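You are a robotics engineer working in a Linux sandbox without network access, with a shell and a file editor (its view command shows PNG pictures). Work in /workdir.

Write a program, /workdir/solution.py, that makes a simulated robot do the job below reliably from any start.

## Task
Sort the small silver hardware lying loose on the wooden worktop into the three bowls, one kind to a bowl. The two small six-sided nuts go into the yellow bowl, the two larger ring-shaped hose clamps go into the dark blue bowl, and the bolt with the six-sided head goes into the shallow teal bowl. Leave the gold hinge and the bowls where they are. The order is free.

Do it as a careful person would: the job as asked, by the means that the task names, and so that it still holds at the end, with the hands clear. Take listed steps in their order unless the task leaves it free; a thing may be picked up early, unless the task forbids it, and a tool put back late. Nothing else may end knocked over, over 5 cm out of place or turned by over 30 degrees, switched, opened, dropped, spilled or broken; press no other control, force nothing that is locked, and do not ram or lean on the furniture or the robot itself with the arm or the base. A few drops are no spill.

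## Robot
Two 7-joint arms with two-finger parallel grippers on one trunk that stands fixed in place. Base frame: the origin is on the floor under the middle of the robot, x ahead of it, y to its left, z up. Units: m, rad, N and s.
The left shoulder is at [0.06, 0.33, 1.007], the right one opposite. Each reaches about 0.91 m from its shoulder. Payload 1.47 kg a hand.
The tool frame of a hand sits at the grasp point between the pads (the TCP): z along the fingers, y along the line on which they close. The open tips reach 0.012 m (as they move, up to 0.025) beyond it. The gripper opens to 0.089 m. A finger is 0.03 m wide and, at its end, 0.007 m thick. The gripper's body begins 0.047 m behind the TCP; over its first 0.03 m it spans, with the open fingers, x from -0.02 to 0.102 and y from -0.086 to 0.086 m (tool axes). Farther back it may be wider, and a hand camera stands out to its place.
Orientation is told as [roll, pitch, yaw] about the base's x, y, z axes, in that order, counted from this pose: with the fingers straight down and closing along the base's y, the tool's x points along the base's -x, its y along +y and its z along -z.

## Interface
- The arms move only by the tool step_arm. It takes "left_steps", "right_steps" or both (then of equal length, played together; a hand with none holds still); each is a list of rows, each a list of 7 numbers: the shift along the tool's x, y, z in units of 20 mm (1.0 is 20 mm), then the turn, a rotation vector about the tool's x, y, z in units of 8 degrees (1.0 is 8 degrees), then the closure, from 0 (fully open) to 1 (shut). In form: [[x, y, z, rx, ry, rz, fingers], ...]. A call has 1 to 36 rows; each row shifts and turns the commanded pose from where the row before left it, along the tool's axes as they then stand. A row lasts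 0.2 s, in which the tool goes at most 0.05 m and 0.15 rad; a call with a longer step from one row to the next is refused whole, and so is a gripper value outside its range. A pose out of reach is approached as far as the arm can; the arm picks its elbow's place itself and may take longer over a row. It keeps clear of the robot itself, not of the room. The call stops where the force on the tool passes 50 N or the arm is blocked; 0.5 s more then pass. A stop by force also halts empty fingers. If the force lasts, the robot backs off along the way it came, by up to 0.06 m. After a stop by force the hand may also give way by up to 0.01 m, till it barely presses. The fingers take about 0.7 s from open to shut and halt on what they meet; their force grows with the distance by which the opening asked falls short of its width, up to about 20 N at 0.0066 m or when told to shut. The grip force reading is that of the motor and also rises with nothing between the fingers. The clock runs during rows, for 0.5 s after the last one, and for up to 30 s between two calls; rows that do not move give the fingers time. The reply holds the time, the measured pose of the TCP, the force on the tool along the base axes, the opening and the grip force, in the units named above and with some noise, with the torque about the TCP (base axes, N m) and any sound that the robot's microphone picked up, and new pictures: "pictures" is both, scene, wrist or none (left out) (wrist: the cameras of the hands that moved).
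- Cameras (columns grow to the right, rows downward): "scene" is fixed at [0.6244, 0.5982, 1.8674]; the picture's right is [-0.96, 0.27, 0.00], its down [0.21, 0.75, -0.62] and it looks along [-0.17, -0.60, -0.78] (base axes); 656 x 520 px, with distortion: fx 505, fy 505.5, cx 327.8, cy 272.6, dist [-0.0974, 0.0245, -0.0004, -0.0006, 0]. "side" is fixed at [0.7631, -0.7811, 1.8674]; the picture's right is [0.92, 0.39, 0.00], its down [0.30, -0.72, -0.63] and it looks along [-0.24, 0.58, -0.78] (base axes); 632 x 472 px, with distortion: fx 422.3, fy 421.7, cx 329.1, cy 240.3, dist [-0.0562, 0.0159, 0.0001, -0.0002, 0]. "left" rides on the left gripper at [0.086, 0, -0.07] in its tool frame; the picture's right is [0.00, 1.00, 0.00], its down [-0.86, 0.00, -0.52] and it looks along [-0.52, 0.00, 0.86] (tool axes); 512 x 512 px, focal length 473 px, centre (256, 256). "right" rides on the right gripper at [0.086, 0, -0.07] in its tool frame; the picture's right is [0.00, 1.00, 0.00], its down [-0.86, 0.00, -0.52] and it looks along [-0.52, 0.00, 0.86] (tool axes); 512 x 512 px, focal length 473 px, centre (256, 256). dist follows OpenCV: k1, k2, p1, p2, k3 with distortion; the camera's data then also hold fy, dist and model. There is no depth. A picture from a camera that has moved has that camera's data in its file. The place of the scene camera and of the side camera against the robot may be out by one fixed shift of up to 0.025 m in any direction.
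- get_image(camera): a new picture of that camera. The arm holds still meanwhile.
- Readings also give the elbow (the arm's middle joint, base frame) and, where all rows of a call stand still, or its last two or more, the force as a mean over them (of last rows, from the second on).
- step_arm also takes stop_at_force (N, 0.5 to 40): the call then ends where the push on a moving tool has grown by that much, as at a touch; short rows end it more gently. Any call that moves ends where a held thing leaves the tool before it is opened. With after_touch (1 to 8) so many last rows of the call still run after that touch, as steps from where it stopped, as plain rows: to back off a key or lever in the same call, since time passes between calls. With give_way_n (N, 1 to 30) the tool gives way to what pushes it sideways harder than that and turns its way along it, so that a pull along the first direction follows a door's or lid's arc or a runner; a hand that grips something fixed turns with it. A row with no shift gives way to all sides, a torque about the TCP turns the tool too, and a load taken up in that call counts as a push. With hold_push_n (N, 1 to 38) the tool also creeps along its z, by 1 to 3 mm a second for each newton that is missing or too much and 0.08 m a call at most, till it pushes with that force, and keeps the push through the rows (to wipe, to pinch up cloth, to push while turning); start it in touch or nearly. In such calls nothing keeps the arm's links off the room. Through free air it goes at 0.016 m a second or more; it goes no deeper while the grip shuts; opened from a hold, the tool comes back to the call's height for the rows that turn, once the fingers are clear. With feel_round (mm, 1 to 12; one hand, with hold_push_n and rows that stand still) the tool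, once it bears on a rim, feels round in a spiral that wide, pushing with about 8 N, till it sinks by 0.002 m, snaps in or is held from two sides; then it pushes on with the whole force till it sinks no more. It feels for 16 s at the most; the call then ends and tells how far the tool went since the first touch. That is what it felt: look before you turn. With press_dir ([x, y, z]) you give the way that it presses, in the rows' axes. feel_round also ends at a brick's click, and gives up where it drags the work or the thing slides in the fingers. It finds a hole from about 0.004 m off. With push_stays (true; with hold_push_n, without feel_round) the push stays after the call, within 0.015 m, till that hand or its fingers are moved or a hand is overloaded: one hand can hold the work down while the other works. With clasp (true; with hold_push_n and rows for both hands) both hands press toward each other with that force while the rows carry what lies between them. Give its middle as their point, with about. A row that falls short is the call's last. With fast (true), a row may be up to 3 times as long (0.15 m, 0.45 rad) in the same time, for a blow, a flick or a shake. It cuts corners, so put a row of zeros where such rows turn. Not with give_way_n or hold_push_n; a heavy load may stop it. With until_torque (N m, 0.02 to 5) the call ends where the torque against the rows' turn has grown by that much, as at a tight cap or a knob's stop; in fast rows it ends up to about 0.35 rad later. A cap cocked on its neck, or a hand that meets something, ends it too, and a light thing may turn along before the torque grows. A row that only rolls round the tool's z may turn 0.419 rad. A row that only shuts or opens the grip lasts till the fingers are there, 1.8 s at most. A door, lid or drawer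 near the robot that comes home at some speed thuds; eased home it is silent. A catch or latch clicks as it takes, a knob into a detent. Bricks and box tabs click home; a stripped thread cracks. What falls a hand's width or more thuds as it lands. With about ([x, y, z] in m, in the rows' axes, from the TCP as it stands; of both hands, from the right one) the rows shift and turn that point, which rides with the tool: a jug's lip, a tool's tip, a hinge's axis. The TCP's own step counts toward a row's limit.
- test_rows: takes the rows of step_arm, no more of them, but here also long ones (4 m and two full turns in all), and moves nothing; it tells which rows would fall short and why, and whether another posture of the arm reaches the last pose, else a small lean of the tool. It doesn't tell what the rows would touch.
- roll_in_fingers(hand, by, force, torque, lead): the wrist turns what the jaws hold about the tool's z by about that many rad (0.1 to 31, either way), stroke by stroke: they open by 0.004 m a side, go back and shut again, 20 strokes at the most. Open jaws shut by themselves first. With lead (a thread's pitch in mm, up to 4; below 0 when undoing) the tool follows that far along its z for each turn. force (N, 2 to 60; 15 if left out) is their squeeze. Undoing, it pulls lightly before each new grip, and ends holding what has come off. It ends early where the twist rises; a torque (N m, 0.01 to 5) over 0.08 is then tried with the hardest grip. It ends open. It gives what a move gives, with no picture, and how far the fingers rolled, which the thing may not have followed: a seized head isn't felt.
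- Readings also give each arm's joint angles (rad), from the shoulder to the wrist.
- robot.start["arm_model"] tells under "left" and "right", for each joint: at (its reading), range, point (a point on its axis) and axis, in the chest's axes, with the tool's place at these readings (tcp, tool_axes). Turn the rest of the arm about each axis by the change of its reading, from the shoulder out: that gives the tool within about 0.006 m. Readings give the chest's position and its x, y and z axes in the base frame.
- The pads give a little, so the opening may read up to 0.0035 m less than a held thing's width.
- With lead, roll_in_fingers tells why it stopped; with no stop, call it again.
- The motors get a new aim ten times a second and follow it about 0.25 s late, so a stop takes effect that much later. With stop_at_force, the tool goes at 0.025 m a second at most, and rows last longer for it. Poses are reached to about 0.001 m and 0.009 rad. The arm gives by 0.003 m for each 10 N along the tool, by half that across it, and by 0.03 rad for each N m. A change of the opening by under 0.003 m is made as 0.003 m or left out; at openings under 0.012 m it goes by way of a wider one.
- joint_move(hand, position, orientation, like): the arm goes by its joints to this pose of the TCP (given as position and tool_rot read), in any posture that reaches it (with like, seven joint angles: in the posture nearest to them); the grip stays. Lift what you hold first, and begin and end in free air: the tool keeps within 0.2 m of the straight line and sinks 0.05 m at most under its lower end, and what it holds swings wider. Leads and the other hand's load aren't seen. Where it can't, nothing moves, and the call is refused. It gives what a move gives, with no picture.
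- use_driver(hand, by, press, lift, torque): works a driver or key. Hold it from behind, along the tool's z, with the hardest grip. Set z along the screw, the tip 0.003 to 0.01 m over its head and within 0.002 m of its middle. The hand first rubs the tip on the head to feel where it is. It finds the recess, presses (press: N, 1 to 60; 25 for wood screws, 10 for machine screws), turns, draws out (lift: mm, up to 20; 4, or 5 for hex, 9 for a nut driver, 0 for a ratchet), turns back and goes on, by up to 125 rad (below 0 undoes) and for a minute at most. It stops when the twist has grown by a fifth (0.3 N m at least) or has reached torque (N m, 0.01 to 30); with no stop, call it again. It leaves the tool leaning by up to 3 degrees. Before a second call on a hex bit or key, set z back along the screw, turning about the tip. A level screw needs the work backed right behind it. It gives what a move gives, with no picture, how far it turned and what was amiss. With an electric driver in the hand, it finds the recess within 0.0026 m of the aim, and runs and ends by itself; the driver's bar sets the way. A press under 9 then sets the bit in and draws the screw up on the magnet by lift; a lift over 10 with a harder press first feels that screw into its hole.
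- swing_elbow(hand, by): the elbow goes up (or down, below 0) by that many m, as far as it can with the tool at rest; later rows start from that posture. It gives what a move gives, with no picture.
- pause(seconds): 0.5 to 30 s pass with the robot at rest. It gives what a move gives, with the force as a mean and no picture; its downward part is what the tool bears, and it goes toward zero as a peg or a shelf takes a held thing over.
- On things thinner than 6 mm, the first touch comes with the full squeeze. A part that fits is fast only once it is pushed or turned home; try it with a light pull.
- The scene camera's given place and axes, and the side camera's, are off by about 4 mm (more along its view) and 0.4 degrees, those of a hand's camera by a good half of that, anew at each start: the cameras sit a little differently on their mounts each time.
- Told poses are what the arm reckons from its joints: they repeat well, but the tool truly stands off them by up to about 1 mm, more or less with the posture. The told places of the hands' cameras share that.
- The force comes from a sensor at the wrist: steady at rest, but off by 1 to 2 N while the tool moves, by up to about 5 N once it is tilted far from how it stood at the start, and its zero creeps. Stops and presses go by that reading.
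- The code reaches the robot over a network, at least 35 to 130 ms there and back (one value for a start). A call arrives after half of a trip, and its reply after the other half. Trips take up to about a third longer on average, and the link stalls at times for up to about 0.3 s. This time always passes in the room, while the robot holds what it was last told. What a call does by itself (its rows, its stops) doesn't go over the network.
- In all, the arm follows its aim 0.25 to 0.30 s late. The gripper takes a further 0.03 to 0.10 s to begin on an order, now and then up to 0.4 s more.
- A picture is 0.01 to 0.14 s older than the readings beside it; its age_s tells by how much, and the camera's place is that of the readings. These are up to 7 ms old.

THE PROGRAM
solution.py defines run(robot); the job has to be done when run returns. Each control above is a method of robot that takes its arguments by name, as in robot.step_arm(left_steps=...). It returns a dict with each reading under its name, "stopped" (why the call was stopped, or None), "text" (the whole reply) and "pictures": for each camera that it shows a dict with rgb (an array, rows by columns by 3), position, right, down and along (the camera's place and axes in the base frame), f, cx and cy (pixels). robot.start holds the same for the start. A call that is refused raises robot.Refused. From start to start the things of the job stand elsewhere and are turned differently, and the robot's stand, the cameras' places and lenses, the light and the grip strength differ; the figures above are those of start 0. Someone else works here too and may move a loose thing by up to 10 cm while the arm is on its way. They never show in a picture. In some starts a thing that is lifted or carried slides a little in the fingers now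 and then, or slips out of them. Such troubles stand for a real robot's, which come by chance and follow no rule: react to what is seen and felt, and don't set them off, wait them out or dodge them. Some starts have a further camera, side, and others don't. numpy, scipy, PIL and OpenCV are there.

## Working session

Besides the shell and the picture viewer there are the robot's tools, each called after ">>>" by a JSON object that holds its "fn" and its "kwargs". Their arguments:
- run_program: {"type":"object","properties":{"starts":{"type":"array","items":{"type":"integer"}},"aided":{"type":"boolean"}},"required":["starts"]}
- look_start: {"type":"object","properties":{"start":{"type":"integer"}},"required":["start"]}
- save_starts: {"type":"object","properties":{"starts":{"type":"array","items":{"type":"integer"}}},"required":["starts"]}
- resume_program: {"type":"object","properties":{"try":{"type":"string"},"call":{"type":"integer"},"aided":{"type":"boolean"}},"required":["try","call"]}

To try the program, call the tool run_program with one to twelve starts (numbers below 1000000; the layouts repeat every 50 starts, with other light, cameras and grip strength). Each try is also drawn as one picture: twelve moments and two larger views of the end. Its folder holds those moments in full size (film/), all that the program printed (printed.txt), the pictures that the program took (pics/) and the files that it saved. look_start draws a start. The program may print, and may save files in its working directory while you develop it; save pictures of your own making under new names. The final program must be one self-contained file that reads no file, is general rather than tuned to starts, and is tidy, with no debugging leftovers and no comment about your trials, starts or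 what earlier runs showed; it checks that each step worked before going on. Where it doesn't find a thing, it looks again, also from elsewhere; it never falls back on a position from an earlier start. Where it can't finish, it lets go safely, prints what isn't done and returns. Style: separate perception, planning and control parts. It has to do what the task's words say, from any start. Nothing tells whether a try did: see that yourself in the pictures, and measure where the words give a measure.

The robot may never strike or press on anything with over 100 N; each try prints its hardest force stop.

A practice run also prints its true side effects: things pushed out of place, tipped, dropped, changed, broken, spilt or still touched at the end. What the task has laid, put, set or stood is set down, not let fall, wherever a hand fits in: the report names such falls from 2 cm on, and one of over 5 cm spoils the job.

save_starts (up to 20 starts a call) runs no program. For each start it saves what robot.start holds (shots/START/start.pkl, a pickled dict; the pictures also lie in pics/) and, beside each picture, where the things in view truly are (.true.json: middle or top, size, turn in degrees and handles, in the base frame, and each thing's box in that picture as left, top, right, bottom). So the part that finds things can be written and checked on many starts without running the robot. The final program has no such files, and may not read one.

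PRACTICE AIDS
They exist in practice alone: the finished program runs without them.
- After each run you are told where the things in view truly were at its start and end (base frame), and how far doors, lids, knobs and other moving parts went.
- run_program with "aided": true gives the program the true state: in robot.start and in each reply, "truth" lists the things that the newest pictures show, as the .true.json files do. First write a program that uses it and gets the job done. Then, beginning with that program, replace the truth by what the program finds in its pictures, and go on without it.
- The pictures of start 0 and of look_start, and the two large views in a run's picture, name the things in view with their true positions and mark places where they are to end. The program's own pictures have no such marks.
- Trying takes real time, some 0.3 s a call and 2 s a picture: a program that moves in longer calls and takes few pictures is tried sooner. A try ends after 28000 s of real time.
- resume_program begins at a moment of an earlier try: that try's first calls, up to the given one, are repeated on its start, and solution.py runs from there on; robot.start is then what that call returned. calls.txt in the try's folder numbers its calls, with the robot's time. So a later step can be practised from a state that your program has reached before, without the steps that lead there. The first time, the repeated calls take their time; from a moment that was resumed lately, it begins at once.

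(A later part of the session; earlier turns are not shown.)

```bash
cd /workdir/dev; cat src/20_parts.py
```

```text
# =====================================================================================
# Perception: parts
# =====================================================================================

def polygon(radius, corners):
    return radius * unit((np.arange(corners) + 0.5) * 2 * np.pi / corners)


def strip(start, end, half_width):
    return np.array([[start, -half_width], [end, -half_width], [end, half_width], [start, half_width]])


def prism(outline, low, high, bore=0.0):
    """The four-cornered faces of an upright prism; `bore` is the size of its hole against its outline."""
    hole = outline + (1.0 - bore) * (outline.mean(axis=0) - outline)
    rings = [np.column_stack([ring, np.full(len(ring), z)])
             for ring, z in ((outline, low), (outline, high), (hole, high), (hole, low))]
    return np.vstack([np.stack([a, np.roll(a, -1, axis=0), np.roll(b, -1, axis=0), b], axis=1)
                      for a, b in zip(rings, rings[1:] + rings[:1])])


def rested(faces, axes="x", degrees=0):
    """Faces turned about the given axes and set on the ground."""
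    faces = faces @ Rotation.from_euler(axes, degrees, degrees=True).as_matrix().T
    return faces - faces[..., 2].min() * UP


@dataclass
class Grip:
    """A way to take a part: the jaws close along a line at `degrees` through the point `x`."""
    degrees: float
    x: float
    width: float
    cost: float = 0.0


@dataclass(eq=False)
class Shape:
    """A kind of part in one of the ways it can rest."""
    kind: str
    faces: np.ndarray
    period: int             # degrees after which it looks the same
    grips: tuple
    doubt: float = 0.0      # by which its matches count for less

    @cached_property
    def height(self):
        return self.faces[..., 2].max()

    @cached_property
    def radius(self):
        return apart(self.faces, (0.0, 0.0)).max()


NUT = prism(polygon(0.0107, 6), -0.0055, 0.0055, bore=0.53)
CLAMP = np.vstack([prism(polygon(0.019, 32), -0.006, 0.006, bore=0.88),
                   prism(strip(0.018, 0.0257, 0.011), -0.004, 0.004)])
BOLT = np.vstack([prism(polygon(0.0094, 6), -0.0195, -0.012), prism(polygon(0.0048, 8), -0.012, 0.017)])
LYING = (
    Shape("nut", rested(NUT), 60, tuple(Grip(degrees, 0.0, 0.019) for degrees in (0, 60, 120))),
    Shape("clamp", rested(CLAMP), 360, (Grip(90, 0.001, 0.036), Grip(0, 0.004, 0.044, 0.2))),
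    Shape("bolt", rested(BOLT, "zy", (90, 98)), 360, (Grip(90, -0.012, 0.017), Grip(0, -0.001, 0.039, 0.5))),
)
STANDING = (            # as a part may come to rest after a fall
    Shape("nut", rested(NUT, "zx", (90, 90)), 180, (Grip(90, 0.0, 0.011), Grip(0, 0.0, 0.021, 0.4)), 0.05),
    Shape("clamp", rested(CLAMP, "x", 90), 360, (Grip(90, 0.002, 0.012), Grip(0, 0.004, 0.044, 0.5)), 0.05),
    Shape("bolt", rested(BOLT), 60, tuple(Grip(degrees, 0.0, 0.016) for degrees in (0, 60, 120)), 0.12),
)

PLANE = 0.0115          # height over the ground of the plane in which parts are matched
GRAIN = 0.0008          # the size of a pixel there
TEMPLATE_RADIUS = 48
SEARCH_RADIUS = 23
PATCH = 2 * (TEMPLATE_RADIUS + SEARCH_RADIUS + 1)
WEIGHTS = np.array([0.26, 0.6, 0.6, 0.33], np.float32)


def edge_field(image, floor):
    """Per pixel, the direction of the edge there as a doubled angle, so that its sign does not
    count; the vector's length tends to 1 for edges steeper than `floor`."""
    dy, dx = np.gradient(image, axis=(0, 1))
    along, across = (dx * dx - dy * dy).sum(axis=2), (2 * dx * dy).sum(axis=2)
    return np.dstack([along, across]) / ((dx * dx + dy * dy).sum(axis=2) + floor ** 2)[..., None]


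def render(shape, degrees, slant):
    """A turned part as a camera sees it whose line of sight runs `slant` along x for each unit
    down. Per pixel of the plane: how squarely the face there looks up, and 1 for any face."""
    size, fine = 2 * TEMPLATE_RADIUS + 1, 3
    eye = 0.25 * np.array([-slant, 0.0, 1.0]) + PLANE * UP
    sights = turned(shape.faces, np.radians(degrees)) - eye
    normals = np.cross(sights[:, 2] - sights[:, 0], sights[:, 3] - sights[:, 1])
    places = eye[:2] + sights[..., :2] * (PLANE - eye[2]) / sights[..., 2:]
    pixels = np.rint(places * fine / GRAIN + (size * fine - 1) / 2).astype(np.int32)
    facing = np.flatnonzero((normals * sights[:, 0]).sum(axis=1) < -1e-12)
    canvas = np.zeros((size * fine, size * fine, 2), np.float32)
    for face in facing[np.argsort(-np.linalg.norm(sights[facing].mean(axis=1), axis=1))]:
        cv2.fillConvexPoly(canvas, pixels[face], (max(direction(normals[face])[2], 0.0), 1.0))
    return cv2.resize(canvas, (size, size), interpolation=cv2.INTER_AREA)


def template(shape, degrees, slant):
    """Weights for the features (grey, edge, edge, shade) of a part, and the band around it in which
    there is only ground. Faces that look up are grey; steep ones mirror the part's own shadow."""
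    def mean_of(mask):
        return mask / mask.sum()

    bright, covered = np.moveaxis(render(shape, degrees, slant), -1, 0)
    outside = cv2.floodFill((covered > 0.5).astype(np.uint8), None, (0, 0), 2)[1] == 2
    away = cv2.distanceTransform(outside.astype(np.uint8), cv2.DIST_L2, 3)
    band = (away > 6) & (away <= 12)
    grey = mean_of(bright) - mean_of((away > 1) & (away <= 6))
    shade = mean_of((away <= 2) * (1.0 - bright)) - mean_of(band)
    edges = edge_field(cv2.GaussianBlur(np.dstack([bright, 0.25 * covered]), (0, 0), 0.6), 0.3)
    return np.dstack([grey, edges / np.hypot(*edges.T).sum(), shade]).astype(np.float32), band


def spectrum(image):
    return fft.rfft2(np.moveaxis(image, -1, 0), (PATCH, PATCH))


@lru_cache(maxsize=600)
def template_spectrum(shape, degrees, slant):
    return np.conj(spectrum(template(shape, degrees, slant)[0] * WEIGHTS))


def local_median(image, radius):
    """The median of a wide neighbourhood, for values between -2 and 2."""
    coded = np.clip(image * 64 + 128.5, 0, 255).astype(np.uint8)
    return cv2.GaussianBlur((cv2.medianBlur(coded, 2 * radius + 1).astype(np.float32) - 128) / 64, (0, 0), radius / 4)


@dataclass
class Ground:
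    """A surface on which parts may lie, with the pixels that show it."""
    bowl: str           # None for the worktop
    z: float
    mask: np.ndarray


def grey_and_shade(view, grid, ground, radius):
    """How much greyer (1 for no colour at all) and how much darker than the ground around them
    the points of a grid look, and which of them are seen on that ground."""
    valid = view.sample(ground.mask, grid)
    patch = view.from_above(view.log, grid)
    usual = np.median(patch[valid], axis=0) if valid.any() else np.zeros(3, np.float32)
    patch[~valid] = usual
    tint = usual - usual.mean()
    grey, shade = (usual - patch) @ tint / (tint @ tint + 1e-3), (usual - patch).mean(axis=2)
    if ground.bowl:         # shadows dull a strong colour too, but only metal adds to its weakest channel
        grey, shade = np.minimum(grey, 0.4 * (patch - usual)[..., np.argmin(usual)]), 0.4 * shade
    return grey - local_median(grey, radius), shade - local_median(shade, radius), valid


def features(view, centre, turn, ground):
    """The picture around a point, seen from above in turned axes, as the templates weigh it."""
    steps = np.arange(-TEMPLATE_RADIUS - SEARCH_RADIUS, TEMPLATE_RADIUS + SEARCH_RADIUS + 1) * GRAIN
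    grey, shade, valid = grey_and_shade(view, centre + turned(level_grid(steps, steps, 0.0), turn), ground, 40)
    coarse = max(1.0, np.linalg.norm(view.origin - centre) / view.focal / GRAIN)
    crisp = np.dstack([shade, 0.5 * grey])
    crisp -= cv2.GaussianBlur(crisp, (0, 0), 2.5)
    edges = edge_field(crisp, 0.035 / coarse) * ~grown(~valid, 2)[..., None]
    return np.dstack([np.clip(2.5 * grey, -0.3, 1.0), edges, np.clip(1.5 * shade, 0.0, 1.0)]).astype(np.float32)


@dataclass(eq=False)
class Part:
    shape: Shape
    at: np.ndarray      # on the surface that it lies on
    yaw: float
    score: float
    bowl: str = None    # the bowl that it lies in

    @property
    def kind(self):
        return self.shape.kind

    @property
    def done(self):
        return self.bowl == GOAL[self.kind]

    def near(self, other):
        return apart(self.at, other.at) < max(SAME_PLACE, self.shape.radius, other.shape.radius)

    def agrees(self, other):
        return other is not None and apart(self.at, other.at) < 0.008

    def points(self):
        return self.at + turned(self.shape.faces[:, 0], self.yaw)


def match(seen, shape, slant):
    """The best fit of a shape to some features: its score, its shift and its turn. The score also
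    asks for edges on all four sides of the part, and for plain ground around it."""
    waves, shifts = spectrum(seen), 2 * SEARCH_RADIUS + 1

    def fit(degrees, slant_step):
        model = template_spectrum(shape, degrees % shape.period, slant_step * round(slant / slant_step))
        _, score, _, cell = cv2.minMaxLoc(fft.irfft2((waves * model).sum(axis=0))[:shifts, :shifts])
        return score, degrees, cell

    score, degrees, (column, row) = max(fit(degrees, 0.3) for degrees in range(0, shape.period, 15))
    if score > 0.25:
        score, degrees, (column, row) = max(fit(degrees + step, 0.1) for step in range(-6, 7, 3))
    weights, band = template(shape, degrees, slant)
    seen = seen[row:row + len(band), column:column + len(band)]
    down, across = np.indices(band.shape) - TEMPLATE_RADIUS
    quarter = ((np.degrees(np.arctan2(down, across)) - degrees + 45) // 90 % 4).astype(int).ravel()
    found, wanted = (np.bincount(quarter, (weights * other)[..., 1:3].sum(axis=2).ravel())
                     for other in (seen, weights / (np.hypot(weights[..., 1:2], weights[..., 2:3]) + 1e-9)))
    grey, _, _, shade = cv2.GaussianBlur(seen, (0, 0), 2.5)[band].max(axis=0)
    clutter = max(grey, 0.0) + shade + np.hypot(seen[..., 1], seen[..., 2])[band].mean()
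    score += 0.35 * (found / (wanted + 0.03)).min() - 0.2 * clutter
    return score, np.array([column - SEARCH_RADIUS, row - SEARCH_RADIUS, -PLANE / GRAIN]) * GRAIN, np.radians(degrees)


def identify(view, centre, ground, shapes):
    """The part that best explains what is seen around a point of the matching plane."""
    turn, slant = bearing(centre - view.origin), view.slant(centre)
    seen, parts = features(view, centre, turn, ground), []
    for shape in shapes:
        score, shift, yaw = match(seen, shape, slant)
        parts.append(Part(shape, centre + turned(shift, turn), yaw + turn, score - shape.doubt, ground.bowl))
    return max(parts, key=lambda part: part.score)


def hints(view, ground):
    """Points of the matching plane near which a part may lie: on wood, small and partly grey
    spots; in a bowl, which is smooth, a lattice over anything that has a sharp grey edge."""
    rows, columns = np.nonzero(ground.mask[::8, ::8])
    if len(rows) < 30:
        return []
    extent = view.on_plane(8 * np.column_stack([columns, rows]), ground.z)[:, :2]
    extent = np.clip(extent, view.origin[:2] - 0.5, view.origin[:2] + 0.5)
    grid = level_grid(*(np.arange(c.min() - 0.02, c.max() + 0.02, 0.0015) for c in extent.T), ground.z + PLANE)
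    grey, shade, valid = grey_and_shade(view, grid, ground, 22)
    if ground.bowl:
        sharp = (np.hypot(*np.gradient(np.clip(grey, 0.0, 0.6))) > 0.12) & ~grown(~valid, 2)
        return grid[::16, ::16][grown(~opened(~sharp, 13), 7)[::16, ::16]]
    stands_out = cv2.morphologyEx(np.clip(2 * grey, 0, 1) + np.clip(1.5 * shade, 0, 1), cv2.MORPH_OPEN, disc(1))
    soft = cv2.GaussianBlur(stands_out, (0, 0), 7)
    peaks = valid & (soft > 0.17) & (soft == cv2.dilate(soft, disc(10)))
    return grid[peaks & grown(stands_out > 0.6, 12) & grown(opened(grey > 0.15, 1), 20)]
```

```bash
cd /workdir/dev; cat src/30_world.py src/40_plan.py
```

```text
# =====================================================================================
# Perception: the world as last seen
# =====================================================================================

@dataclass
class World:
    table: float                # height of the worktop
    front: float                # x of its front edge
    bowls: dict                 # colour -> centre
    clutter: np.ndarray
    parts: list = field(default_factory=list)

    @staticmethod
    def from_survey(views, shapes, least_score):
        outlines = {colour: outline for colour in WALL if (outline := bowl_outline(views, colour))}
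        if not outlines:
            return None
        lowest = min(view.origin[2] for view in views)
        table = worktop_height(outlines, lowest - 0.65, lowest - 0.25)
        fits = {colour: fit_bowl(outline, colour, table) for colour, outline in outlines.items()}
        bowls = {colour: centre for colour, (centre, degrees) in fits.items() if degrees >= 110}
        if not bowls:
            return None
        front = front_edge(views, table)
        world = World(table, front, bowls, find_clutter(views, table, front, bowls))
        world.parts = distinct([part for view in views for part in world.parts_in(view, shapes, least_score)])
        return world

    def update(self, view):
        """Take in a new picture, and return the parts that it shows."""
        for colour, known in self.bowls.items():
            outline = bowl_outline([view], colour)
            centre, degrees = fit_bowl(outline, colour, self.table) if outline else (known, 0)
            if degrees >= 70 and apart(centre, known) > np.interp(degrees, (70, 180), (0.025, 0.005)):
                self.bowls[colour] = centre
                for part in self.parts:
                    part.at[:2] += (centre - known) * (part.bowl == colour)
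        found = self.parts_in(view, LYING + STANDING, GOOD_SCORE)
        worktop = self.grounds(view)[0].mask

        def gone(part):
            return not part.bowl and view.slant(part.at) < 0.8 and view.sample(worktop, part.points()).all()

        self.parts = found + [part for part in self.parts if not gone(part) and not any(map(part.near, found))]
        return found

    def forget(self, part):
        self.parts = [other for other in self.parts if not other.near(part)]

    def level(self, bowl):
        return self.table + (BOWL_THICKNESS if bowl else 0.0)

    def grounds(self, view):
        """The worktop and the inside of each bowl, as a picture shows them."""
        pixels = np.dstack(np.indices(view.open.shape)[::-1])
        worktop, insides = view.open & (view.on_plane(pixels, self.table)[..., 0] > self.front + 0.004), []
        for colour, centre in self.bowls.items():
            wall = wall_points(colour, centre, self.table)
            worktop &= ~grown(view.silhouette(wall), 4)
            mouth = view.silhouette(wall[wall[:, 2] == wall[:, 2].max()])
            insides.append(Ground(colour, self.level(colour), view.open & ~grown(~mouth, 6)))
        return [Ground(None, self.table, worktop)] + insides

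    def places_in(self, view, ground):
        """Where on a ground a match is worth trying: at hints and at known parts, with no clutter around."""
        known = [part.at + PLANE * UP for part in self.parts if part.bowl == ground.bowl]
        places = [place for place in (*hints(view, ground), *known)
                  if view.slant(place) < 1.35 and view.sample(ground.mask, circle(place, 0.01)).any()]
        if ground.bowl:
            return [place for place in places if apart(place, self.bowls[ground.bowl]) < WALL[ground.bowl][-1][0]]
        wood = wood_mask(view, 1.0)
        return [place for place in places if view.share(wood, ground.mask, circle(place, 0.04)) > 0.6]

    def parts_in(self, view, shapes, least_score):
        """The parts in a picture. A fair match is enough for one that was well seen there before."""
        found = []
        for ground in self.grounds(view):
            matches = [identify(view, place, ground, shapes) for place in self.places_in(view, ground)]
            found += [part for part in matches
                      if part.score > FAIR_SCORE and view.sample(ground.mask, part.points()).mean() > 0.7]
        found = distinct(found)
        for part in found:
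            part.score = max(old.score for old in self.parts + [part] if old.near(part) and old.kind == part.kind)
        return [part for part in found if part.score > least_score]

    def shows(self, view, bowl, spot):
        """Whether the picture shows the inside of that bowl (or, for None, wood) around a spot."""
        mask = tinted(view, bowl) if bowl else wood_mask(view, 1.3)
        return view.share(mask, view.open, np.vstack([circle(spot, r) for r in np.linspace(0.02, 0.06, 5)])) > 0.6

    def missing(self):
        """How many parts of each kind have not been seen in their bowl."""
        return COUNT - Counter(part.kind for part in self.parts if part.done and part.score > GOOD_SCORE)

    def surplus(self, part):
        """Whether better sightings than this one already account for all that is missing of its kind."""
        better = [p for p in self.parts if p.kind == part.kind and not p.done and p.score > part.score]
        return len(better) >= self.missing()[part.kind]


def distinct(parts):
    """Of all sightings of one thing, the best."""
    kept = []
    for part in sorted(parts, key=lambda part: -part.score):
        if not any(map(part.near, kept)):
            kept.append(part)
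    return kept


# =====================================================================================
# Planning
# =====================================================================================

@dataclass
class Visit:
    """A place where the hand comes down: it looks from `hover` and opens or shuts at `pose`."""
    pose: Pose
    hover: Pose
    opening: float
    width: float
    cost: float
    spot: np.ndarray

    def resembles(self, other):
        return np.linalg.norm(self.hover.at - other.hover.at) < 0.015 and abs(self.hover.spin - other.hover.spin) < 0.3


def fingertips(opening):
    corners = box_corners(finger_boxes(opening)[0])
    return np.vstack([corners, corners * [1, -1, 1]])


def depth_below(axes, points):
    """How far the lowest of some points of the tool frame lies below the TCP."""
    return -(points @ axes[2]).min()


def pinch_point(axes, width, height):
    """The middle of as much of the pads as a part of that height covers, in the tool frame."""
    x, back = np.meshgrid(np.linspace(-PAD_HALF_WIDTH, PAD_HALF_WIDTH, 31), np.linspace(0.0, 0.03, 31))
    pad = np.column_stack([x.ravel(), np.zeros(x.size), tip_reach(width) - back.ravel()])
    heights = pad @ axes[2]
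    return pad[heights < heights.min() + height - TIP_GAP].mean(axis=0)


def cheapest(options, evaluate):
    """The best result over (cost, ...) options, where evaluating can only add to the cost."""
    best = None
    for option in sorted(options, key=lambda option: option[0]):
        if best and option[0] >= best.cost:
            break
        result = evaluate(*option)
        if result and (not best or result.cost < best.cost):
            best = result
    return best


class Planner:
    """Plans for one arm among the things of the world, leaving out the part that it is to take."""

    def __init__(self, shoulder, world, target=None):
        self.shoulder, self.world = shoulder, world
        self.parts = np.vstack([np.zeros((0, 3))] + [part.points() for part in world.parts if part is not target])
        self.solid = np.vstack([self.parts] + [wall_points(colour, centre, world.table, inset)
                                               for colour, centre in world.bowls.items() for inset in (0, BOWL_THICKNESS)])

    # ---- reach and room

    def azimuth(self, point):
        return bearing(point[:2] - self.shoulder[:2])

    def wrist(self, pose):
        back, axis = pose.point([0.0, 0.0, -WRIST_BACK]), pose.axes[:, 2]
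        inward = self.shoulder - back
        return back + WRIST_ASIDE * direction(inward - (inward @ axis) * axis)

    def reaches(self, pose):
        return 0.3 < np.linalg.norm(self.wrist(pose) - self.shoulder) < UPPER_ARM + FOREARM - 0.01

    def within_reach(self, pose):
        """The pose, leaning outward as much more as the arm needs; None if that does not help."""
        outward = unit(self.azimuth(pose.at))
        leaning = (Pose(pose.at, pose.lean + extra * outward, pose.spin) for extra in np.arange(0.0, 1.2, 0.02))
        return next((p for p in leaning if self.reaches(p) and np.linalg.norm(p.lean) < MOST_LEAN), None)

    def links(self, pose):
        """The axes of the wrist and of the forearm, with the elbow up."""
        wrist = self.wrist(pose)
        span = np.linalg.norm(wrist - self.shoulder)
        line = (wrist - self.shoulder) / span
        along = (span ** 2 + UPPER_ARM ** 2 - FOREARM ** 2) / (2 * span)
        rise = np.sqrt(max(UPPER_ARM ** 2 - along ** 2, 0.0)) * direction(UP - line[2] * line)
        chain = [pose.point([0, 0, -0.19]), pose.point([0, 0, -WRIST_BACK]), wrist, self.shoulder + along * line + 0.8 * rise]
        return list(zip(chain, chain[1:]))

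    def room(self, points, poses, opening):
        """The least distance between some points and the hand and arm at these poses."""
        boxes = np.vstack([BODY_BOXES, finger_boxes(opening)])
        least = 0.05
        for pose in poses:
            local = pose.local(points[np.linalg.norm(points - pose.at, axis=1) < 0.22])
            local[:, 1] = np.abs(local[:, 1])
            outside = np.maximum(np.maximum(boxes[:, None, 0] - local, local - boxes[:, None, 1]), 0.0)
            least = np.linalg.norm(outside, axis=2).min(initial=least)
            for a, b in self.links(pose):
                high = points[points[:, 2] > min(a[2], b[2]) - LINK_RADIUS - least]
                least = (off_segment(high, a, b) - LINK_RADIUS).min(initial=least)
        return least

    def risk(self, poses, opening):
        """A cost for passing close to things. Bowls and parts must not be touched; the map of
        the clutter errs on the large side, so entering it is only a last resort."""
        solid = self.room(self.solid, poses, opening)
        if solid < 0.003:
            return np.inf
        clutter = self.room(self.world.clutter, poses, opening)
        return 50 * max(0.015 - solid, 0.0) + 30 * max(0.02 - clutter, 0.0) + 3 * (clutter < 0.003)

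    def blindness(self, pose, point):
        """A cost for things that stand close to the camera's line of sight to a point."""
        things = np.vstack([self.solid, self.world.clutter])
        things = things[things[:, 2] > point[2] + 0.02]
        return 20 * (0.03 - off_segment(things, pose.point(CAMERA_AT), point).min(initial=0.03))

    # ---- places

    def visit(self, cost, pose, opening, width, spot):
        """Complete a pose at the worktop with a way down to it, or None where there is none."""
        if not self.reaches(pose):
            return None
        body = np.vstack([box_corners(box) for box in BODY_BOXES])
        hover = self.within_reach(pose.shifted(0.035 * UP - 0.05 * pose.axes[:, 2]))
        if not hover or pose.at[2] - depth_below(pose.axes, body) < spot[2] + 0.012:
            return None
        cost += self.risk([pose], opening)
        if np.isfinite(cost):
            cost += 0.5 * self.risk(pose.toward(hover, 0.02, 0.2), opening) + self.blindness(hover, spot)
        return Visit(pose, hover, opening, width, cost, spot) if np.isfinite(cost) else None

    def grasp(self, part, failed_spins, spin_now=None):
        """The best way to take a part, or None. It favours the present spin and shuns failed ones."""
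        azimuth = self.azimuth(part.at)
        if apart(part.at, self.shoulder) > MOST_REACH:
            return None

        def options():
            for grip, flip, skew in product(part.shape.grips, (0, np.pi), (0, 0.2, -0.2, 0.35, -0.35)):
                turn = wrap(part.yaw + np.radians(grip.degrees - 90) + flip + skew - azimuth)
                if abs(turn) < MOST_TURN:
                    spin = azimuth + turn
                    cost = grip.cost + 2 * abs(skew) + 0.1 * abs(turn)
                    cost += 0.0 if spin_now is None else 0.4 * min(abs(spin - spin_now), 0.5)
                    cost += sum(0.6 * (abs(spin - failed) < 0.25) for failed in failed_spins)
                    for pitch, roll, slide, play in product(np.arange(-6, 15) * 0.075, (0, 0.15, -0.15),
                                                            (0, 0.008, -0.008), (0.018, 0.010)):
                        extra = abs(pitch) + 3 * abs(roll) + 50 * abs(slide) + 50 * (0.018 - play)
                        yield cost + extra, grip, spin, pitch, roll, slide, play

        def evaluate(cost, grip, spin, pitch, roll, slide, play):
            lean = pitch * unit(spin) + roll * unit(spin + np.pi / 2)
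            axes = tool_axes(lean, spin)
            at = part.at[:2] + grip.x * unit(part.yaw) + slide * unit(spin)
            at = at - (axes @ pinch_point(axes, grip.width, part.shape.height))[:2]
            z = part.at[2] + TIP_GAP + depth_below(axes, fingertips(grip.width))
            return self.visit(cost, Pose([*at, z], lean, spin), grip.width + play, grip.width, part.at)

        return cheapest(options(), evaluate)

    def release(self, spots, part, grasp):
        """The best way to set a gripped part down on one of some (cost, spot)s, or None."""
        load = grasp.pose.local(part.points())
        lowest = np.vstack([load, fingertips(grasp.width)])

        def options():
            for pitch in np.arange(14) * 0.075:
                tilt = np.arccos(np.clip(tool_axes([pitch, 0.0], 0.0)[2] @ grasp.pose.axes[2], -1, 1))
                for (cost, spot), turn in product(spots, (0, 0.4, -0.4, 0.9, -0.9)):
                    if apart(spot, self.shoulder) < MOST_REACH:
                        spin = self.azimuth(spot) + turn
                        yield cost + 0.3 * pitch + 0.7 * tilt + 0.3 * abs(turn), spot, pitch * unit(spin), spin

        def evaluate(cost, spot, lean, spin):
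            axes = tool_axes(lean, spin)
            pose = Pose([*(spot - axes @ load.mean(axis=0))[:2], spot[2] + depth_below(axes, lowest)], lean, spin)
            gap = apart(pose.point(load)[:, None], self.parts[apart(self.parts, spot) < 0.06]).min(initial=0.02)
            if gap < 0.005:
                return None
            return self.visit(cost + 50 * (0.02 - gap), pose, grasp.width + RELEASE_PLAY, grasp.width, spot)

        return cheapest(options(), evaluate)

    def spots_in(self, colour, leave_room):
        """Spots on a bowl's floor with their costs: its middle, or beside it to leave room."""
        floor, best = WALL[colour][0][0] - 0.032, 0.033 if leave_room else 0.0
        rings = [(r, polygon(r, 12 if r else 1)) for r in np.arange(0.0, floor + 0.001, 0.011)]
        spots = [(20 * abs(r - best), np.append(self.world.bowls[colour] + offset, self.world.level(colour)))
                 for r, ring in rings for offset in ring]
        return [(cost, spot) for cost, spot in spots if apart(self.parts, spot).min(initial=1.0) > 0.02]

    def spots_on_worktop(self, near, within):
        """Free spots on the worktop with their costs, best no farther than `within` from a point."""
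        spots = level_grid(np.arange(self.world.front + 0.06, 0.85, 0.03), np.arange(-0.6, 0.61, 0.03),
                           self.world.table).reshape(-1, 3)
        for colour, centre in self.world.bowls.items():
            spots = spots[apart(spots, centre) > WALL[colour][-1][0]]
        things = np.vstack([self.solid, self.world.clutter])
        free = [(apart(things, spot).min(), spot) for spot in spots if apart(spot, near) < within + 0.2]
        return [(4 * max(apart(spot, near) - within, 0.0) + 20 * max(0.08 - room, 0.0), spot)
                for room, spot in free if room > 0.04]

    def viewpoint(self, point, distance):
        """A pose from which the camera looks at a point, as steeply as the arm can; or None."""
        azimuth = self.azimuth(point)
        for pitch in np.arange(0.5, MOST_LEAN, 0.05):
            axes = tool_axes(pitch * unit(azimuth), azimuth)
            pose = Pose(point - axes @ (CAMERA_AT + distance * CAMERA_AXES[2]), pitch * unit(azimuth), azimuth)
            if self.reaches(pose) and self.risk([pose], FULL_OPENING) < 0.3:
                return pose
        return None

    # ---- routes

    def route(self, start, goal, opening):
        """Poses up from the start, across as low as is clear, and down to the goal."""
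        def over(height):
            corners = [start] + [p.shifted(max(height - p.at[2], 0.0) * UP) for p in (start, goal)] + [goal]
            poses = [p for a, b in zip(corners, corners[1:]) for p in a.toward(b, 0.025, 0.12)]
            return [self.within_reach(pose) or pose for pose in poses[:-1]] + [goal]

        def room(poses):
            return min(self.room(things, poses, opening) for things in (self.solid, self.world.clutter))

        enough = min(room([start, goal]), 0.025) - 0.002
        lowest = TRAVEL_HEIGHT if apart(start.at, goal.at) > 0.02 else 0.0
        routes = [over(self.world.table + height) for height in (lowest, 0.17, 0.22, 0.3)]
        return max(routes, key=lambda poses: min(room(poses), enough))


def survey_poses(row, column):
    """Where both hands hold their cameras for one pair of pictures of the worktop."""
    x, z, pitch = row
    axes = tool_axes([pitch, 0.0], 0.0)
    return {hand: Pose(np.array([x, y, z]) - axes @ CAMERA_AT, [pitch, 0.0], 0.0) for hand, y in zip(HANDS, column)}


def rest_pose(shoulder):
    """High over the front of the worktop, out of the other arm's way."""
    at = np.array([0.42, np.sign(shoulder[1]) * 0.5, 1.27])
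    azimuth = bearing(at - shoulder)
    return Pose(at, 0.3 * unit(azimuth), azimuth)
```

```bash
cd /workdir/dev; cat src/50_control.py src/60_task.py; cat wrap.py drop.py build.sh
```

```text
# =====================================================================================
# Control
# =====================================================================================

class Mishap(Exception):
    """A step did not work out."""


class Arm:
    """One arm with its gripper and camera. `readings` is shared by both arms."""

    def __init__(self, robot, readings, hand):
        self.robot, self.readings, self.hand = robot, readings, hand
        self.shoulder = np.add(readings["chest position"], readings["arm_model"][hand]["point"][0])
        self.camera_offset = np.zeros(3)
        self.closure = 0.0

    def read(self, name):
        return np.array(self.readings[f"{self.hand}_{name}"])

    def pose(self):
        """The measured pose, with its spin counted through the turns that the last joint has made."""
        axes = Rotation.from_euler("xyz", self.read("tool_rot")).as_matrix() @ np.diag([-1.0, 1.0, -1.0])
        pose = Pose.from_axes(self.read("position"), axes)
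        wound = bearing(pose.at - self.shoulder) + np.sign(self.shoulder[1]) * self.read("joint angles")[6]
        return Pose(pose.at, pose.lean, wound + wrap(pose.spin - wound))

    def holds(self):
        return self.closure == 1.0 and self.read("width") > 0.005

    def check_load(self):
        if not self.holds():
            raise Mishap(f"the part slipped out of the {self.hand} hand")

    def rows(self, poses, step):
        rows, last = [], self.pose()
        for goal in poses:
            for pose in last.toward(goal, step, 0.14):
                turn = Rotation.from_matrix(last.axes.T @ pose.axes).as_rotvec()
                rows.append([*map(float, last.local(pose.at) / 0.02), *map(float, turn / np.radians(8)), self.closure])
                last = pose
        return rows

    def call(self, control, **arguments):
        try:
            reply = getattr(self.robot, control)(**arguments)
        except self.robot.Refused as refusal:
            raise Mishap(f"{control} was refused ({refusal})") from refusal
        self.readings.update(reply)
        return reply

    def play(self, steps, **options):
        """Send rows ({hand: rows}) in as many calls as they need; returns why they stopped, or None."""
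        for first in range(0, len(steps[self.hand]), 36):
            reply = self.call("step_arm", **{f"{hand}_steps": rows[first:first + 36] for hand, rows in steps.items()},
                              **options)
            if reply["stopped"]:
                return reply["stopped"]
        return None

    def move(self, poses, step=0.04):
        loaded = self.holds()
        stopped = self.play({self.hand: self.rows(poses, step)})
        if loaded:
            if stopped:
                self.set_fingers(0.0)           # fingers that have lost their load need time to shut
            self.check_load()
        if stopped or np.linalg.norm(self.pose().at - poses[-1].at) > 0.012:
            raise Mishap(f"the {self.hand} arm did not get there ({stopped or 'it fell short'})")

    def creep(self, pose, step=0.005):
        """Go slowly to a pose, but stop at a touch; tells whether it stopped."""
        return bool(self.play({self.hand: self.rows([pose], step)}, stop_at_force=TOUCH_FORCE))

    def touch_down(self, pose):
        """Go gently to a pose and on straight down until the hand touches. Returns how far above
        the pose that was, or None without a touch."""
        if self.creep(pose.shifted(0.005 * UP)) or self.creep(pose.shifted(-0.01 * UP), 0.0012):
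            return self.pose().at[2] - pose.at[2]
        return None

    def let_go(self):
        """Ease off the surface, and open a little."""
        self.play({self.hand: self.rows([self.pose().shifted(0.001 * UP)], 0.01)})
        self.set_fingers(self.read("width") + RELEASE_PLAY)

    def unload(self):
        """Lower the load straight down onto whatever is there, let go and come back."""
        above = self.pose()
        self.creep(above.shifted(-0.4 * UP), 0.004)
        self.let_go()
        self.move([above], 0.015)

    def twisted(self, limit):
        """Whether the upper arm has wound round so far that its joints may soon meet their stops."""
        return abs(self.read("joint angles")[2]) > limit

    def untwist(self):
        """Bring the joints back to the plain elbow-up posture; the tool must be in free air."""
        if self.twisted(0.3):
            first = float(-np.sign(self.shoulder[1]) * bearing(self.pose().at - self.shoulder))
            with suppress(Mishap):
                self.call("joint_move", hand=self.hand, position=self.read("position").tolist(),
                          orientation=self.read("tool_rot").tolist(), like=[first, -0.4, 0, 1.6, 0, 1.6, 0])

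    def aim_fingers(self, opening):
        """Set the opening that the fingers take with the next move."""
        self.closure = float(np.clip(1.0 - opening / FULL_OPENING, 0.0, 1.0))

    def set_fingers(self, opening):
        self.aim_fingers(opening)
        self.play({self.hand: [[0.0] * 6 + [self.closure]] * 2})

    def picture(self):
        return self.call("get_image", camera=self.hand)["pictures"][self.hand]

    def look(self):
        return View(self.picture(), self.camera_offset, float(self.read("width")), self.holds())


def move_together(arms, poses):
    """Move both arms at once, each in a straight line to its pose ({hand: pose})."""
    steps = {arm.hand: arm.rows([poses[arm.hand]], 0.04) for arm in arms}
    length = max(map(len, steps.values()))
    for arm in arms:
        steps[arm.hand] += [[0.0] * 6 + [arm.closure]] * (length - len(steps[arm.hand]))
    stopped = arms[0].play(steps)
    if stopped:
        raise Mishap(f"the arms did not get there ({stopped})")


# =====================================================================================
# Task
# =====================================================================================

class Job:
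    def __init__(self, robot):
        readings = dict(robot.start)
        self.arms = [Arm(robot, readings, hand) for hand in HANDS]
        self.world = None
        self.busy = None        # the arm that is away from its rest
        self.failures = []      # (part, spin) of the grasps that came to nothing

    def sort(self):
        """Survey and sort; while anything is missing, again from elsewhere and with an opener mind."""
        shapes = LYING
        for least_score, (rows, columns) in product((GOOD_SCORE, FAIR_SCORE), SURVEYS):
            with retrying():
                self.survey(rows, columns, shapes, least_score)
                if self.work_off():
                    return
            shapes = LYING + STANDING

    def work_off(self):
        """Bring all known parts to their bowls. Tells whether a check of the bowls finds all there."""
        for _ in range(MOVES):
            if not (move := self.choose()):
                self.check_bowls()
                if not (move := self.choose()):
                    return not self.world.missing()
            with retrying():
                self.bring(*move)
        return False

    # ---- looking

    def survey(self, rows, columns, shapes, least_score):
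        """Picture the whole worktop with both hands and build the world anew."""
        self.rest()
        for arm in self.arms:
            arm.aim_fingers(FULL_OPENING)
        rests = {arm.hand: rest_pose(arm.shoulder) for arm in self.arms}
        move_together(self.arms, rests)
        for arm in self.arms:
            arm.untwist()
        pictures = {arm: [] for arm in self.arms}
        for index, row in enumerate(rows):
            for column in columns[::-1 if index % 2 else 1]:
                move_together(self.arms, survey_poses(row, column))
                for arm in self.arms:
                    pictures[arm].append(arm.picture())
        move_together(self.arms, rests)
        views = []
        for arm in self.arms:
            arm.untwist()
            opening = float(arm.read("width"))
            arm.camera_offset = camera_offset(pictures[arm], opening)
            views += [View(picture, arm.camera_offset, opening) for picture in pictures[arm]]
        world = World.from_survey(views, shapes, least_score)
        if not world:
            raise Mishap("no bowl is in sight")
        self.world = world

    def look_at(self, arm, point, distance):
        """Look at a place from above, if the arm can, and return the parts in view."""
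        pose = self.planner(arm).viewpoint(np.append(point[:2], self.world.table), distance)
        if not pose:
            return []
        if not arm.holds():
            arm.aim_fingers(FULL_OPENING)
        self.travel(arm, pose)
        return self.world.update(arm.look())

    def check_bowls(self):
        """Count what lies in each bowl by a new look into it."""
        for colour, centre in self.world.bowls.items():
            arm = min(self.arms, key=lambda arm: apart(arm.shoulder, centre) - 0.15 * (arm is self.busy))
            self.take_turn(arm)
            seen = self.look_at(arm, centre, 0.3)
            self.world.parts = [part for part in self.world.parts if part.bowl != colour or part in seen]

    # ---- moving

    def planner(self, arm, target=None):
        return Planner(arm.shoulder, self.world, target)

    def travel(self, arm, goal):
        opening = max(float(arm.read("width")), (1.0 - arm.closure) * FULL_OPENING)
        arm.move(self.planner(arm).route(arm.pose(), goal, opening))

    def rest(self):
        """Take the busy arm back to its rest, with nothing in its hand."""
        if self.busy:
            if self.busy.holds():
                self.busy.unload()
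            self.travel(self.busy, rest_pose(self.busy.shoulder))
            self.busy.untwist()
            self.busy = None

    def take_turn(self, arm):
        """Only one arm works at a time, and it begins with an empty hand and in a good posture."""
        if self.busy is not arm or arm.holds() or arm.twisted(1.4):
            self.rest()
        self.busy = arm

    # ---- choosing

    def failed_spins(self, part):
        return [spin for failed, spin in self.failures if failed.near(part)]

    def grasp_plan(self, arm, part, spin_now=None):
        return self.planner(arm, part).grasp(part, self.failed_spins(part), spin_now)

    def release_plan(self, arm, part, grasp, bowl):
        """How to set a part down in a bowl or, without one, where the other arm can take it."""
        planner = self.planner(arm, part)
        if bowl:
            spots = planner.spots_in(bowl, leave_room=COUNT[part.kind] > 1)
        else:
            spots = planner.spots_on_worktop(next(other for other in self.arms if other is not arm).shoulder, 0.6)
        return planner.release(spots, part, grasp)

    def choose(self):
        """The easiest next move: an arm, a part, its grasp and its bowl (None to pass it on)."""
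        moves, missing = [], self.world.missing()
        for part, arm in product(self.world.parts, self.arms):
            goal, failed = GOAL[part.kind], len(self.failed_spins(part))
            wanted = missing[part.kind] and not part.done and goal in self.world.bowls and failed < TRIES
            grasp = wanted and self.grasp_plan(arm, part)
            for bowl in (goal, None) if grasp else ():
                release = self.release_plan(arm, part, grasp, bowl)
                if release:
                    cost = grasp.cost + release.cost + 0.5 * apart(part.at, arm.shoulder) + failed
                    cost += 2.5 * (not bowl) + 0.3 * (arm is not self.busy) + 10 * self.world.surplus(part)
                    moves.append((cost, arm, part, grasp, bowl))
                    break
        return min(moves, key=lambda move: move[0])[1:] if moves else None

    # ---- one part

    def bring(self, arm, part, grasp, bowl):
        """Take one part to its bowl. After a mishap, the hand is emptied and looks around."""
        self.take_turn(arm)
        try:
            part, grasp = self.line_up(arm, part, grasp)
            self.pick(arm, part, grasp)
            self.put(arm, part, grasp, bowl)
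        except Mishap:
            self.failures.append((part, grasp.pose.spin))
            if arm.holds():
                with retrying():
                    self.put_back(arm, part, grasp)
            self.look_at(arm, arm.pose().at, 0.36)
            raise

    def sight(self, arm, part, from_above=False):
        """Look for a part again: the nearest of its kind that is not yet sorted, or None."""
        before = dict(self.world.bowls)
        found = self.look_at(arm, part.at, 0.26) if from_above else self.world.update(arm.look())
        if not from_above and any(apart(now, before[colour]) > 0.02 for colour, now in self.world.bowls.items()):
            raise Mishap("a bowl has been moved")
        found = [new for new in found if new.kind == part.kind and not new.done]
        return min(found, key=lambda new: apart(new.at, part.at), default=None)

    def line_up(self, arm, part, grasp):
        """Come down toward a part until two looks in a row agree on where it is. One that a rim
        hides from there is looked at from above."""
        confirmed = None
        for _ in range(6):
            self.approach(arm, grasp)
            seen = self.sight(arm, part)
            hidden = not seen and self.planner(arm, part).blindness(grasp.hover, part.at) > 0
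            if hidden:
                seen, confirmed = self.sight(arm, part, from_above=True), part
            if not seen or not seen.near(part):
                self.world.forget(part)
            if not seen:
                raise Mishap(f"the {part.kind} is not where it was")
            part, former = seen, grasp
            grasp = self.grasp_plan(arm, part, former.pose.spin)
            if not grasp:
                raise Mishap(f"the {part.kind} cannot be taken with the {arm.hand} hand")
            if part.agrees(confirmed):
                self.approach(arm, grasp)
                return part, grasp
            if grasp.resembles(former) and not hidden:
                self.approach(arm, grasp)
                arm.creep(grasp.pose.shifted(0.4 * (grasp.hover.at - grasp.pose.at)))
                if part.agrees(self.sight(arm, part)):
                    return part, grasp
                confirmed = part
                arm.move([grasp.hover], 0.02)
        raise Mishap(f"the {part.kind} could not be pinned down")

    def approach(self, arm, grasp):
        arm.aim_fingers(grasp.opening)
        self.travel(arm, grasp.hover)

    def pick(self, arm, part, grasp):
        """Feel for the surface beside the part, grip just above it, check the grip and lift."""
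        gap = grasp.pose.at[2] - part.at[2] - depth_below(grasp.pose.axes, fingertips(grasp.opening))
        touch = arm.touch_down(grasp.pose.shifted(-gap * UP))
        if touch is None or touch > 0.006:
            arm.move([grasp.hover], 0.02)
            raise Mishap(f"the fingers did not come down beside the {part.kind}")
        arm.move([grasp.pose.shifted(touch * UP)])
        arm.set_fingers(0.0)
        if not arm.holds() or abs(arm.read("width") - grasp.width) > 0.01:
            arm.set_fingers(grasp.opening)
            arm.move([grasp.hover], 0.02)
            raise Mishap(f"the fingers missed the {part.kind}")
        self.world.forget(part)
        arm.move([grasp.hover], 0.015)

    def put(self, arm, part, grasp, bowl):
        """Carry the part over its place, check that place, and set it down there."""
        for _ in range(5):
            release = self.release_plan(arm, part, grasp, bowl)
            if not release:
                break
            self.travel(arm, release.hover)
            view = arm.look()
            self.world.update(view)
            if self.world.shows(view, bowl, release.spot):
                revised = self.release_plan(arm, part, grasp, bowl)
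                if not revised or not revised.resembles(release):
                    continue
                if self.set_down(arm, revised, bowl):
                    arm.set_fingers(0.06)
                    if all(apart(new.at, revised.spot) > 0.03 for new in self.world.update(arm.look())):
                        self.world.parts.append(Part(part.shape, revised.spot, part.yaw, part.score, bowl))
                    return
            self.look_at(arm, release.spot, 0.36)
            arm.check_load()
        raise Mishap(f"there is no good place for the {part.kind}")

    def set_down(self, arm, release, bowl):
        """Lower the load until it touches and, if that is the right surface, let go. Tells whether it did."""
        arm.move([release.hover])
        touch = arm.touch_down(release.pose)
        arrived = arm.holds() and touch is not None and touch < 0.025
        arrived = arrived and self.world.shows(arm.look(), bowl, release.spot)
        if arrived:
            arm.let_go()
        arm.move([release.hover], 0.015)
        if not arrived:
            arm.check_load()
        return arrived

    def put_back(self, arm, part, grasp):
        """Set the load down on the worktop: on a free spot near by, or else where it came from."""
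        planner = self.planner(arm)
        release = planner.release(planner.spots_on_worktop(arm.pose().at, 0.1), part, grasp) or grasp
        self.travel(arm, release.hover)
        arm.touch_down(release.pose)
        arm.let_go()
        arm.move([release.hover], 0.015)


@contextmanager
def retrying():
    """Report a step that went wrong, or a picture that made no sense, and go on."""
    try:
        yield
    except (Mishap, ValueError, cv2.error) as mishap:
        print(f"Mishap: {mishap}.")


def run(robot):
    job = Job(robot)
    job.sort()
    with retrying():
        job.rest()
    missing = job.world.missing() if job.world else COUNT
    for kind, count in missing.items():
        print(f"Not done: {count} of {COUNT[kind]} {kind}(s) not seen in the {GOAL[kind]} bowl.")
    if not missing:
        print("Done: all parts lie in their bowls.")


# ---------------- development wrapper ----------------
import pickle as _pk, time as _tm, traceback as _tb, sys as _sys
_LOG=[]; _TXT=[]
def _say(*a):
    _TXT.append(' '.join(str(x) for x in a))
_print=print
def print(*a):
    _say('PRINT',*a); _print(*a)
    if _sys.exc_info()[0] not in (None,Mishap): _print('BUG',_tb.format_exc()[-700:])
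def _parts(tr):
    return [(t['name'].split()[-1],[round(v,3) for v in t['centre']],t.get('yaw'),t.get('tilt')) for t in tr or [] if t['name'] in ('hex nut','hex bolt','hose clamp','dog bowl','water pan','butt hinge')]
class _Proxy:
    def __init__(s,r): s.r=r; s.start=r.start; s.Refused=r.Refused; s.n=0; s.tr=[]; s.last=dict(r.start)
    def __getattr__(s,name):
        f=getattr(s.r,name)
        def g(**kw):
            s.n+=1
            o=f(**kw); s.last.update(o)
            fr=_sys._getframe(1); st=[]
            while fr: st.append(fr.f_code.co_name); fr=fr.f_back
            st='/'.join(x for x in st[::-1] if x not in ('run','_run','sort','<module>','play','g','main','bring','call','work_off','__exit__','_run','_call_with_frames_removed','_run_module_as_main','_run_code','look','picture','move'))[-46:]
            hs=[h for h in HANDS if h+'_steps' in kw or kw.get('camera')==h or kw.get('hand')==h]
            if name=='get_image':
                h=kw['camera']
                _LOG.append(dict(n=s.n,tag=st,cam=h,pic=o['pictures'][h],truth=o.get('truth'),state={k:v for k,v in s.last.items() if k.startswith(('left_','right_'))}))
                tr=_parts(o.get('truth')); ch=[t for t in tr if t not in s.tr]; s.tr=tr
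                if 'survey' not in st or ch: _say(s.n,st,'PIC',ch)
            elif len(hs)==1 or o.get('stopped'):
                h=hs[0]; L=s.last
                _say(s.n,o.get('time_s'),st,h[0],len(kw.get(h+'_steps',[])),'p',L[h+'_position'],'w',L[h+'_width'],'F',L[h+'_force'],'q',np.round(L[h+'_joint angles'],1).tolist(),'ez',L[h+'_elbow'][2],(o.get('stopped') or '').replace('the force on the tool changed by as much as was asked; the commanded pose now lies on the row\'s line, as far along as the tool got','TOUCH'))
            return o
        return g
def _show(ps): return [(p.shape.kind+str((LYING+STANDING).index(p.shape)),np.round(p.at[:2],4).tolist(),round(np.degrees(p.yaw)),round(float(p.score),2),p.bowl) for p in ps]
def _hook(cls,name,after):
    f=getattr(cls,name)
    def g(self,*a,**k):
        t=_tm.process_time(); o=f(self,*a,**k); after(self,a,o,round(_tm.process_time()-t,1)); return o
    setattr(cls,name,g)
def _vis(v): return v and dict(at=np.round(v.pose.at,4).tolist(),lean=np.round(v.pose.lean,2).tolist(),spin=round(float(v.pose.spin),2),op=round(float(v.opening),3),cost=round(float(v.cost),2))
_hook(World,'update',lambda s,a,o,t:_say('   SEEN',t,_show(o),{c:np.round(b,3).tolist() for c,b in s.bowls.items()}))
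_hook(Job,'survey',lambda s,a,o,t:s.world and _say('   SURVEY',t,round(s.world.table,4),round(s.world.front,3),{c:np.round(b,3).tolist() for c,b in s.world.bowls.items()},_show(s.world.parts),[np.round(x.camera_offset,4).tolist() for x in s.arms]))
_hook(Job,'choose',lambda s,a,o,t:_say('   CHOOSE',t,o and (o[0].hand,_show([o[1]]),o[3])))
_hook(Job,'line_up',lambda s,a,o,t:_say('   GRASP',t,_vis(o[1])))
_hook(Job,'release_plan',lambda s,a,o,t:_sys._getframe(2).f_code.co_name!='choose' and _say('   RELEASE',t,_vis(o)))
_hook(Job,'survey',lambda s,a,o,t:_LOG.append(dict(n=-1,tag='survey world',world=s.world and dict(table=s.world.table,front=s.world.front,bowls=dict(s.world.bowls),clutter=s.world.clutter),offsets={x.hand:x.camera_offset for x in s.arms})))
_hook(World,'shows',lambda s,a,o,t:o or _say('   NOT SHOWN',a[1]))
_hook(Arm,'touch_down',lambda s,a,o,t:_say('   TOUCH',o if o is None else round(float(o),4)))
_run=run
def run(robot):
    try: _run(_Proxy(robot))
    except Exception:
        _say(_tb.format_exc()); _print(_tb.format_exc()[-600:])
    open('log.txt','w').write('\n'.join(_TXT)+'\n')
    _pk.dump(_LOG,open('log.pkl','wb'))


# ---------------- development wrapper ----------------
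import pickle as _pk, time as _tm, traceback as _tb, sys as _sys
_LOG=[]; _TXT=[]
def _say(*a):
    _TXT.append(' '.join(str(x) for x in a))
_print=print
def print(*a):
    _say('PRINT',*a); _print(*a)
    if _sys.exc_info()[0] not in (None,Mishap): _print('BUG',_tb.format_exc()[-700:])
def _parts(tr):
    return [(t['name'].split()[-1],[round(v,3) for v in t['centre']],t.get('yaw'),t.get('tilt')) for t in tr or [] if t['name'] in ('hex nut','hex bolt','hose clamp','dog bowl','water pan','butt hinge')]
class _Proxy:
    def __init__(s,r): s.r=r; s.start=r.start; s.Refused=r.Refused; s.n=0; s.tr=[]; s.last=dict(r.start)
    def __getattr__(s,name):
        f=getattr(s.r,name)
        def g(**kw):
            s.n+=1
            o=f(**kw); s.last.update(o)
            fr=_sys._getframe(1); st=[]
            while fr: st.append(fr.f_code.co_name); fr=fr.f_back
            st='/'.join(x for x in st[::-1] if x not in ('run','_run','sort','<module>','play','g','main','bring','call','work_off','__exit__','_run','_call_with_frames_removed','_run_module_as_main','_run_code','look','picture','move'))[-46:]
            hs=[h for h in HANDS if h+'_steps' in kw or kw.get('camera')==h or kw.get('hand')==h]
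            if name=='get_image':
                h=kw['camera']
                _LOG.append(dict(n=s.n,tag=st,cam=h,pic=o['pictures'][h],truth=o.get('truth'),state={k:v for k,v in s.last.items() if k.startswith(('left_','right_'))}))
                tr=_parts(o.get('truth')); ch=[t for t in tr if t not in s.tr]; s.tr=tr
                if 'survey' not in st or ch: _say(s.n,st,'PIC',ch)
            elif len(hs)==1 or o.get('stopped'):
                h=hs[0]; L=s.last
                _say(s.n,o.get('time_s'),st,h[0],len(kw.get(h+'_steps',[])),'p',L[h+'_position'],'w',L[h+'_width'],'F',L[h+'_force'],'q',np.round(L[h+'_joint angles'],1).tolist(),'ez',L[h+'_elbow'][2],(o.get('stopped') or '').replace('the force on the tool changed by as much as was asked; the commanded pose now lies on the row\'s line, as far along as the tool got','TOUCH'))
            return o
        return g
def _show(ps): return [(p.shape.kind+str((LYING+STANDING).index(p.shape)),np.round(p.at[:2],4).tolist(),round(np.degrees(p.yaw)),round(float(p.score),2),p.bowl) for p in ps]
def _hook(cls,name,after):
    f=getattr(cls,name)
    def g(self,*a,**k):
        t=_tm.process_time(); o=f(self,*a,**k); after(self,a,o,round(_tm.process_time()-t,1)); return o
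    setattr(cls,name,g)
def _vis(v): return v and dict(at=np.round(v.pose.at,4).tolist(),lean=np.round(v.pose.lean,2).tolist(),spin=round(float(v.pose.spin),2),op=round(float(v.opening),3),cost=round(float(v.cost),2))
_hook(World,'update',lambda s,a,o,t:_say('   SEEN',t,_show(o),{c:np.round(b,3).tolist() for c,b in s.bowls.items()}))
_hook(Job,'survey',lambda s,a,o,t:s.world and _say('   SURVEY',t,round(s.world.table,4),round(s.world.front,3),{c:np.round(b,3).tolist() for c,b in s.world.bowls.items()},_show(s.world.parts),[np.round(x.camera_offset,4).tolist() for x in s.arms]))
_hook(Job,'choose',lambda s,a,o,t:_say('   CHOOSE',t,o and (o[0].hand,_show([o[1]]),o[3])))
_hook(Job,'line_up',lambda s,a,o,t:_say('   GRASP',t,_vis(o[1])))
_hook(Job,'release_plan',lambda s,a,o,t:_sys._getframe(2).f_code.co_name!='choose' and _say('   RELEASE',t,_vis(o)))
_hook(Job,'survey',lambda s,a,o,t:_LOG.append(dict(n=-1,tag='survey world',world=s.world and dict(table=s.world.table,front=s.world.front,bowls=dict(s.world.bowls),clutter=s.world.clutter),offsets={x.hand:x.camera_offset for x in s.arms})))
_hook(World,'shows',lambda s,a,o,t:o or _say('   NOT SHOWN',a[1]))
_hook(Arm,'touch_down',lambda s,a,o,t:_say('   TOUCH',o if o is None else round(float(o),4)))
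_run=run
def run(robot):
    try: _run(_Proxy(robot))
    except Exception:
        _say(_tb.format_exc()); _print(_tb.format_exc()[-600:])
    open('log.txt','w').write('\n'.join(_TXT)+'\n')
    _pk.dump(_LOG,open('log.pkl','wb'))
# forced drops along the way
_rng=None; _drops={}
_travel=Job.travel
def _t(self,arm,goal):
    global _rng
    if _rng is None: _rng=np.random.default_rng(int(1e4*abs(arm.robot.start['left_position'][0]+arm.robot.start['pictures']['left']['rgb'].mean())))
    fr=_sys._getframe(1)
    if fr.f_code.co_name=='put' and arm.holds():
        k=fr.f_locals['part'].kind
        if _drops.get(k,0)<COUNT[k]+1 and _rng.random()<.75:
            _drops[k]=_drops.get(k,0)+1
            R=self.planner(arm).route(arm.pose(),goal,float(arm.read('width')))
            w=np.array([.15+sum(np.exp(-((apart(p.at,c)-WALL[n][-1][0])/.025)**2)*(1 if n==GOAL[k] else 2)+(n!=GOAL[k])*(apart(p.at,c)<.1) for n,c in self.world.bowls.items()) for p in R])
            i=_rng.choice(len(R),p=w/w.sum()); arm.move(R[:i+1]); _say('   DROP',k,arm.pose().at); arm.set_fingers(arm.read('width')+.015); arm.set_fingers(0.); arm.check_load()
    _travel(self,arm,goal)
Job.travel=_t
_p2=_print
def _print(*a):
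    if 'slipped' not in str(a[0]): _p2(*a)
#!/bin/bash
# build.sh [dev]  -> solution.py (optionally with the logging wrapper appended)
cd /workdir/dev; cat src/*.py > sol.py
if [ -n "$1" ]; then cat sol.py $1 > ../solution.py; fi
```

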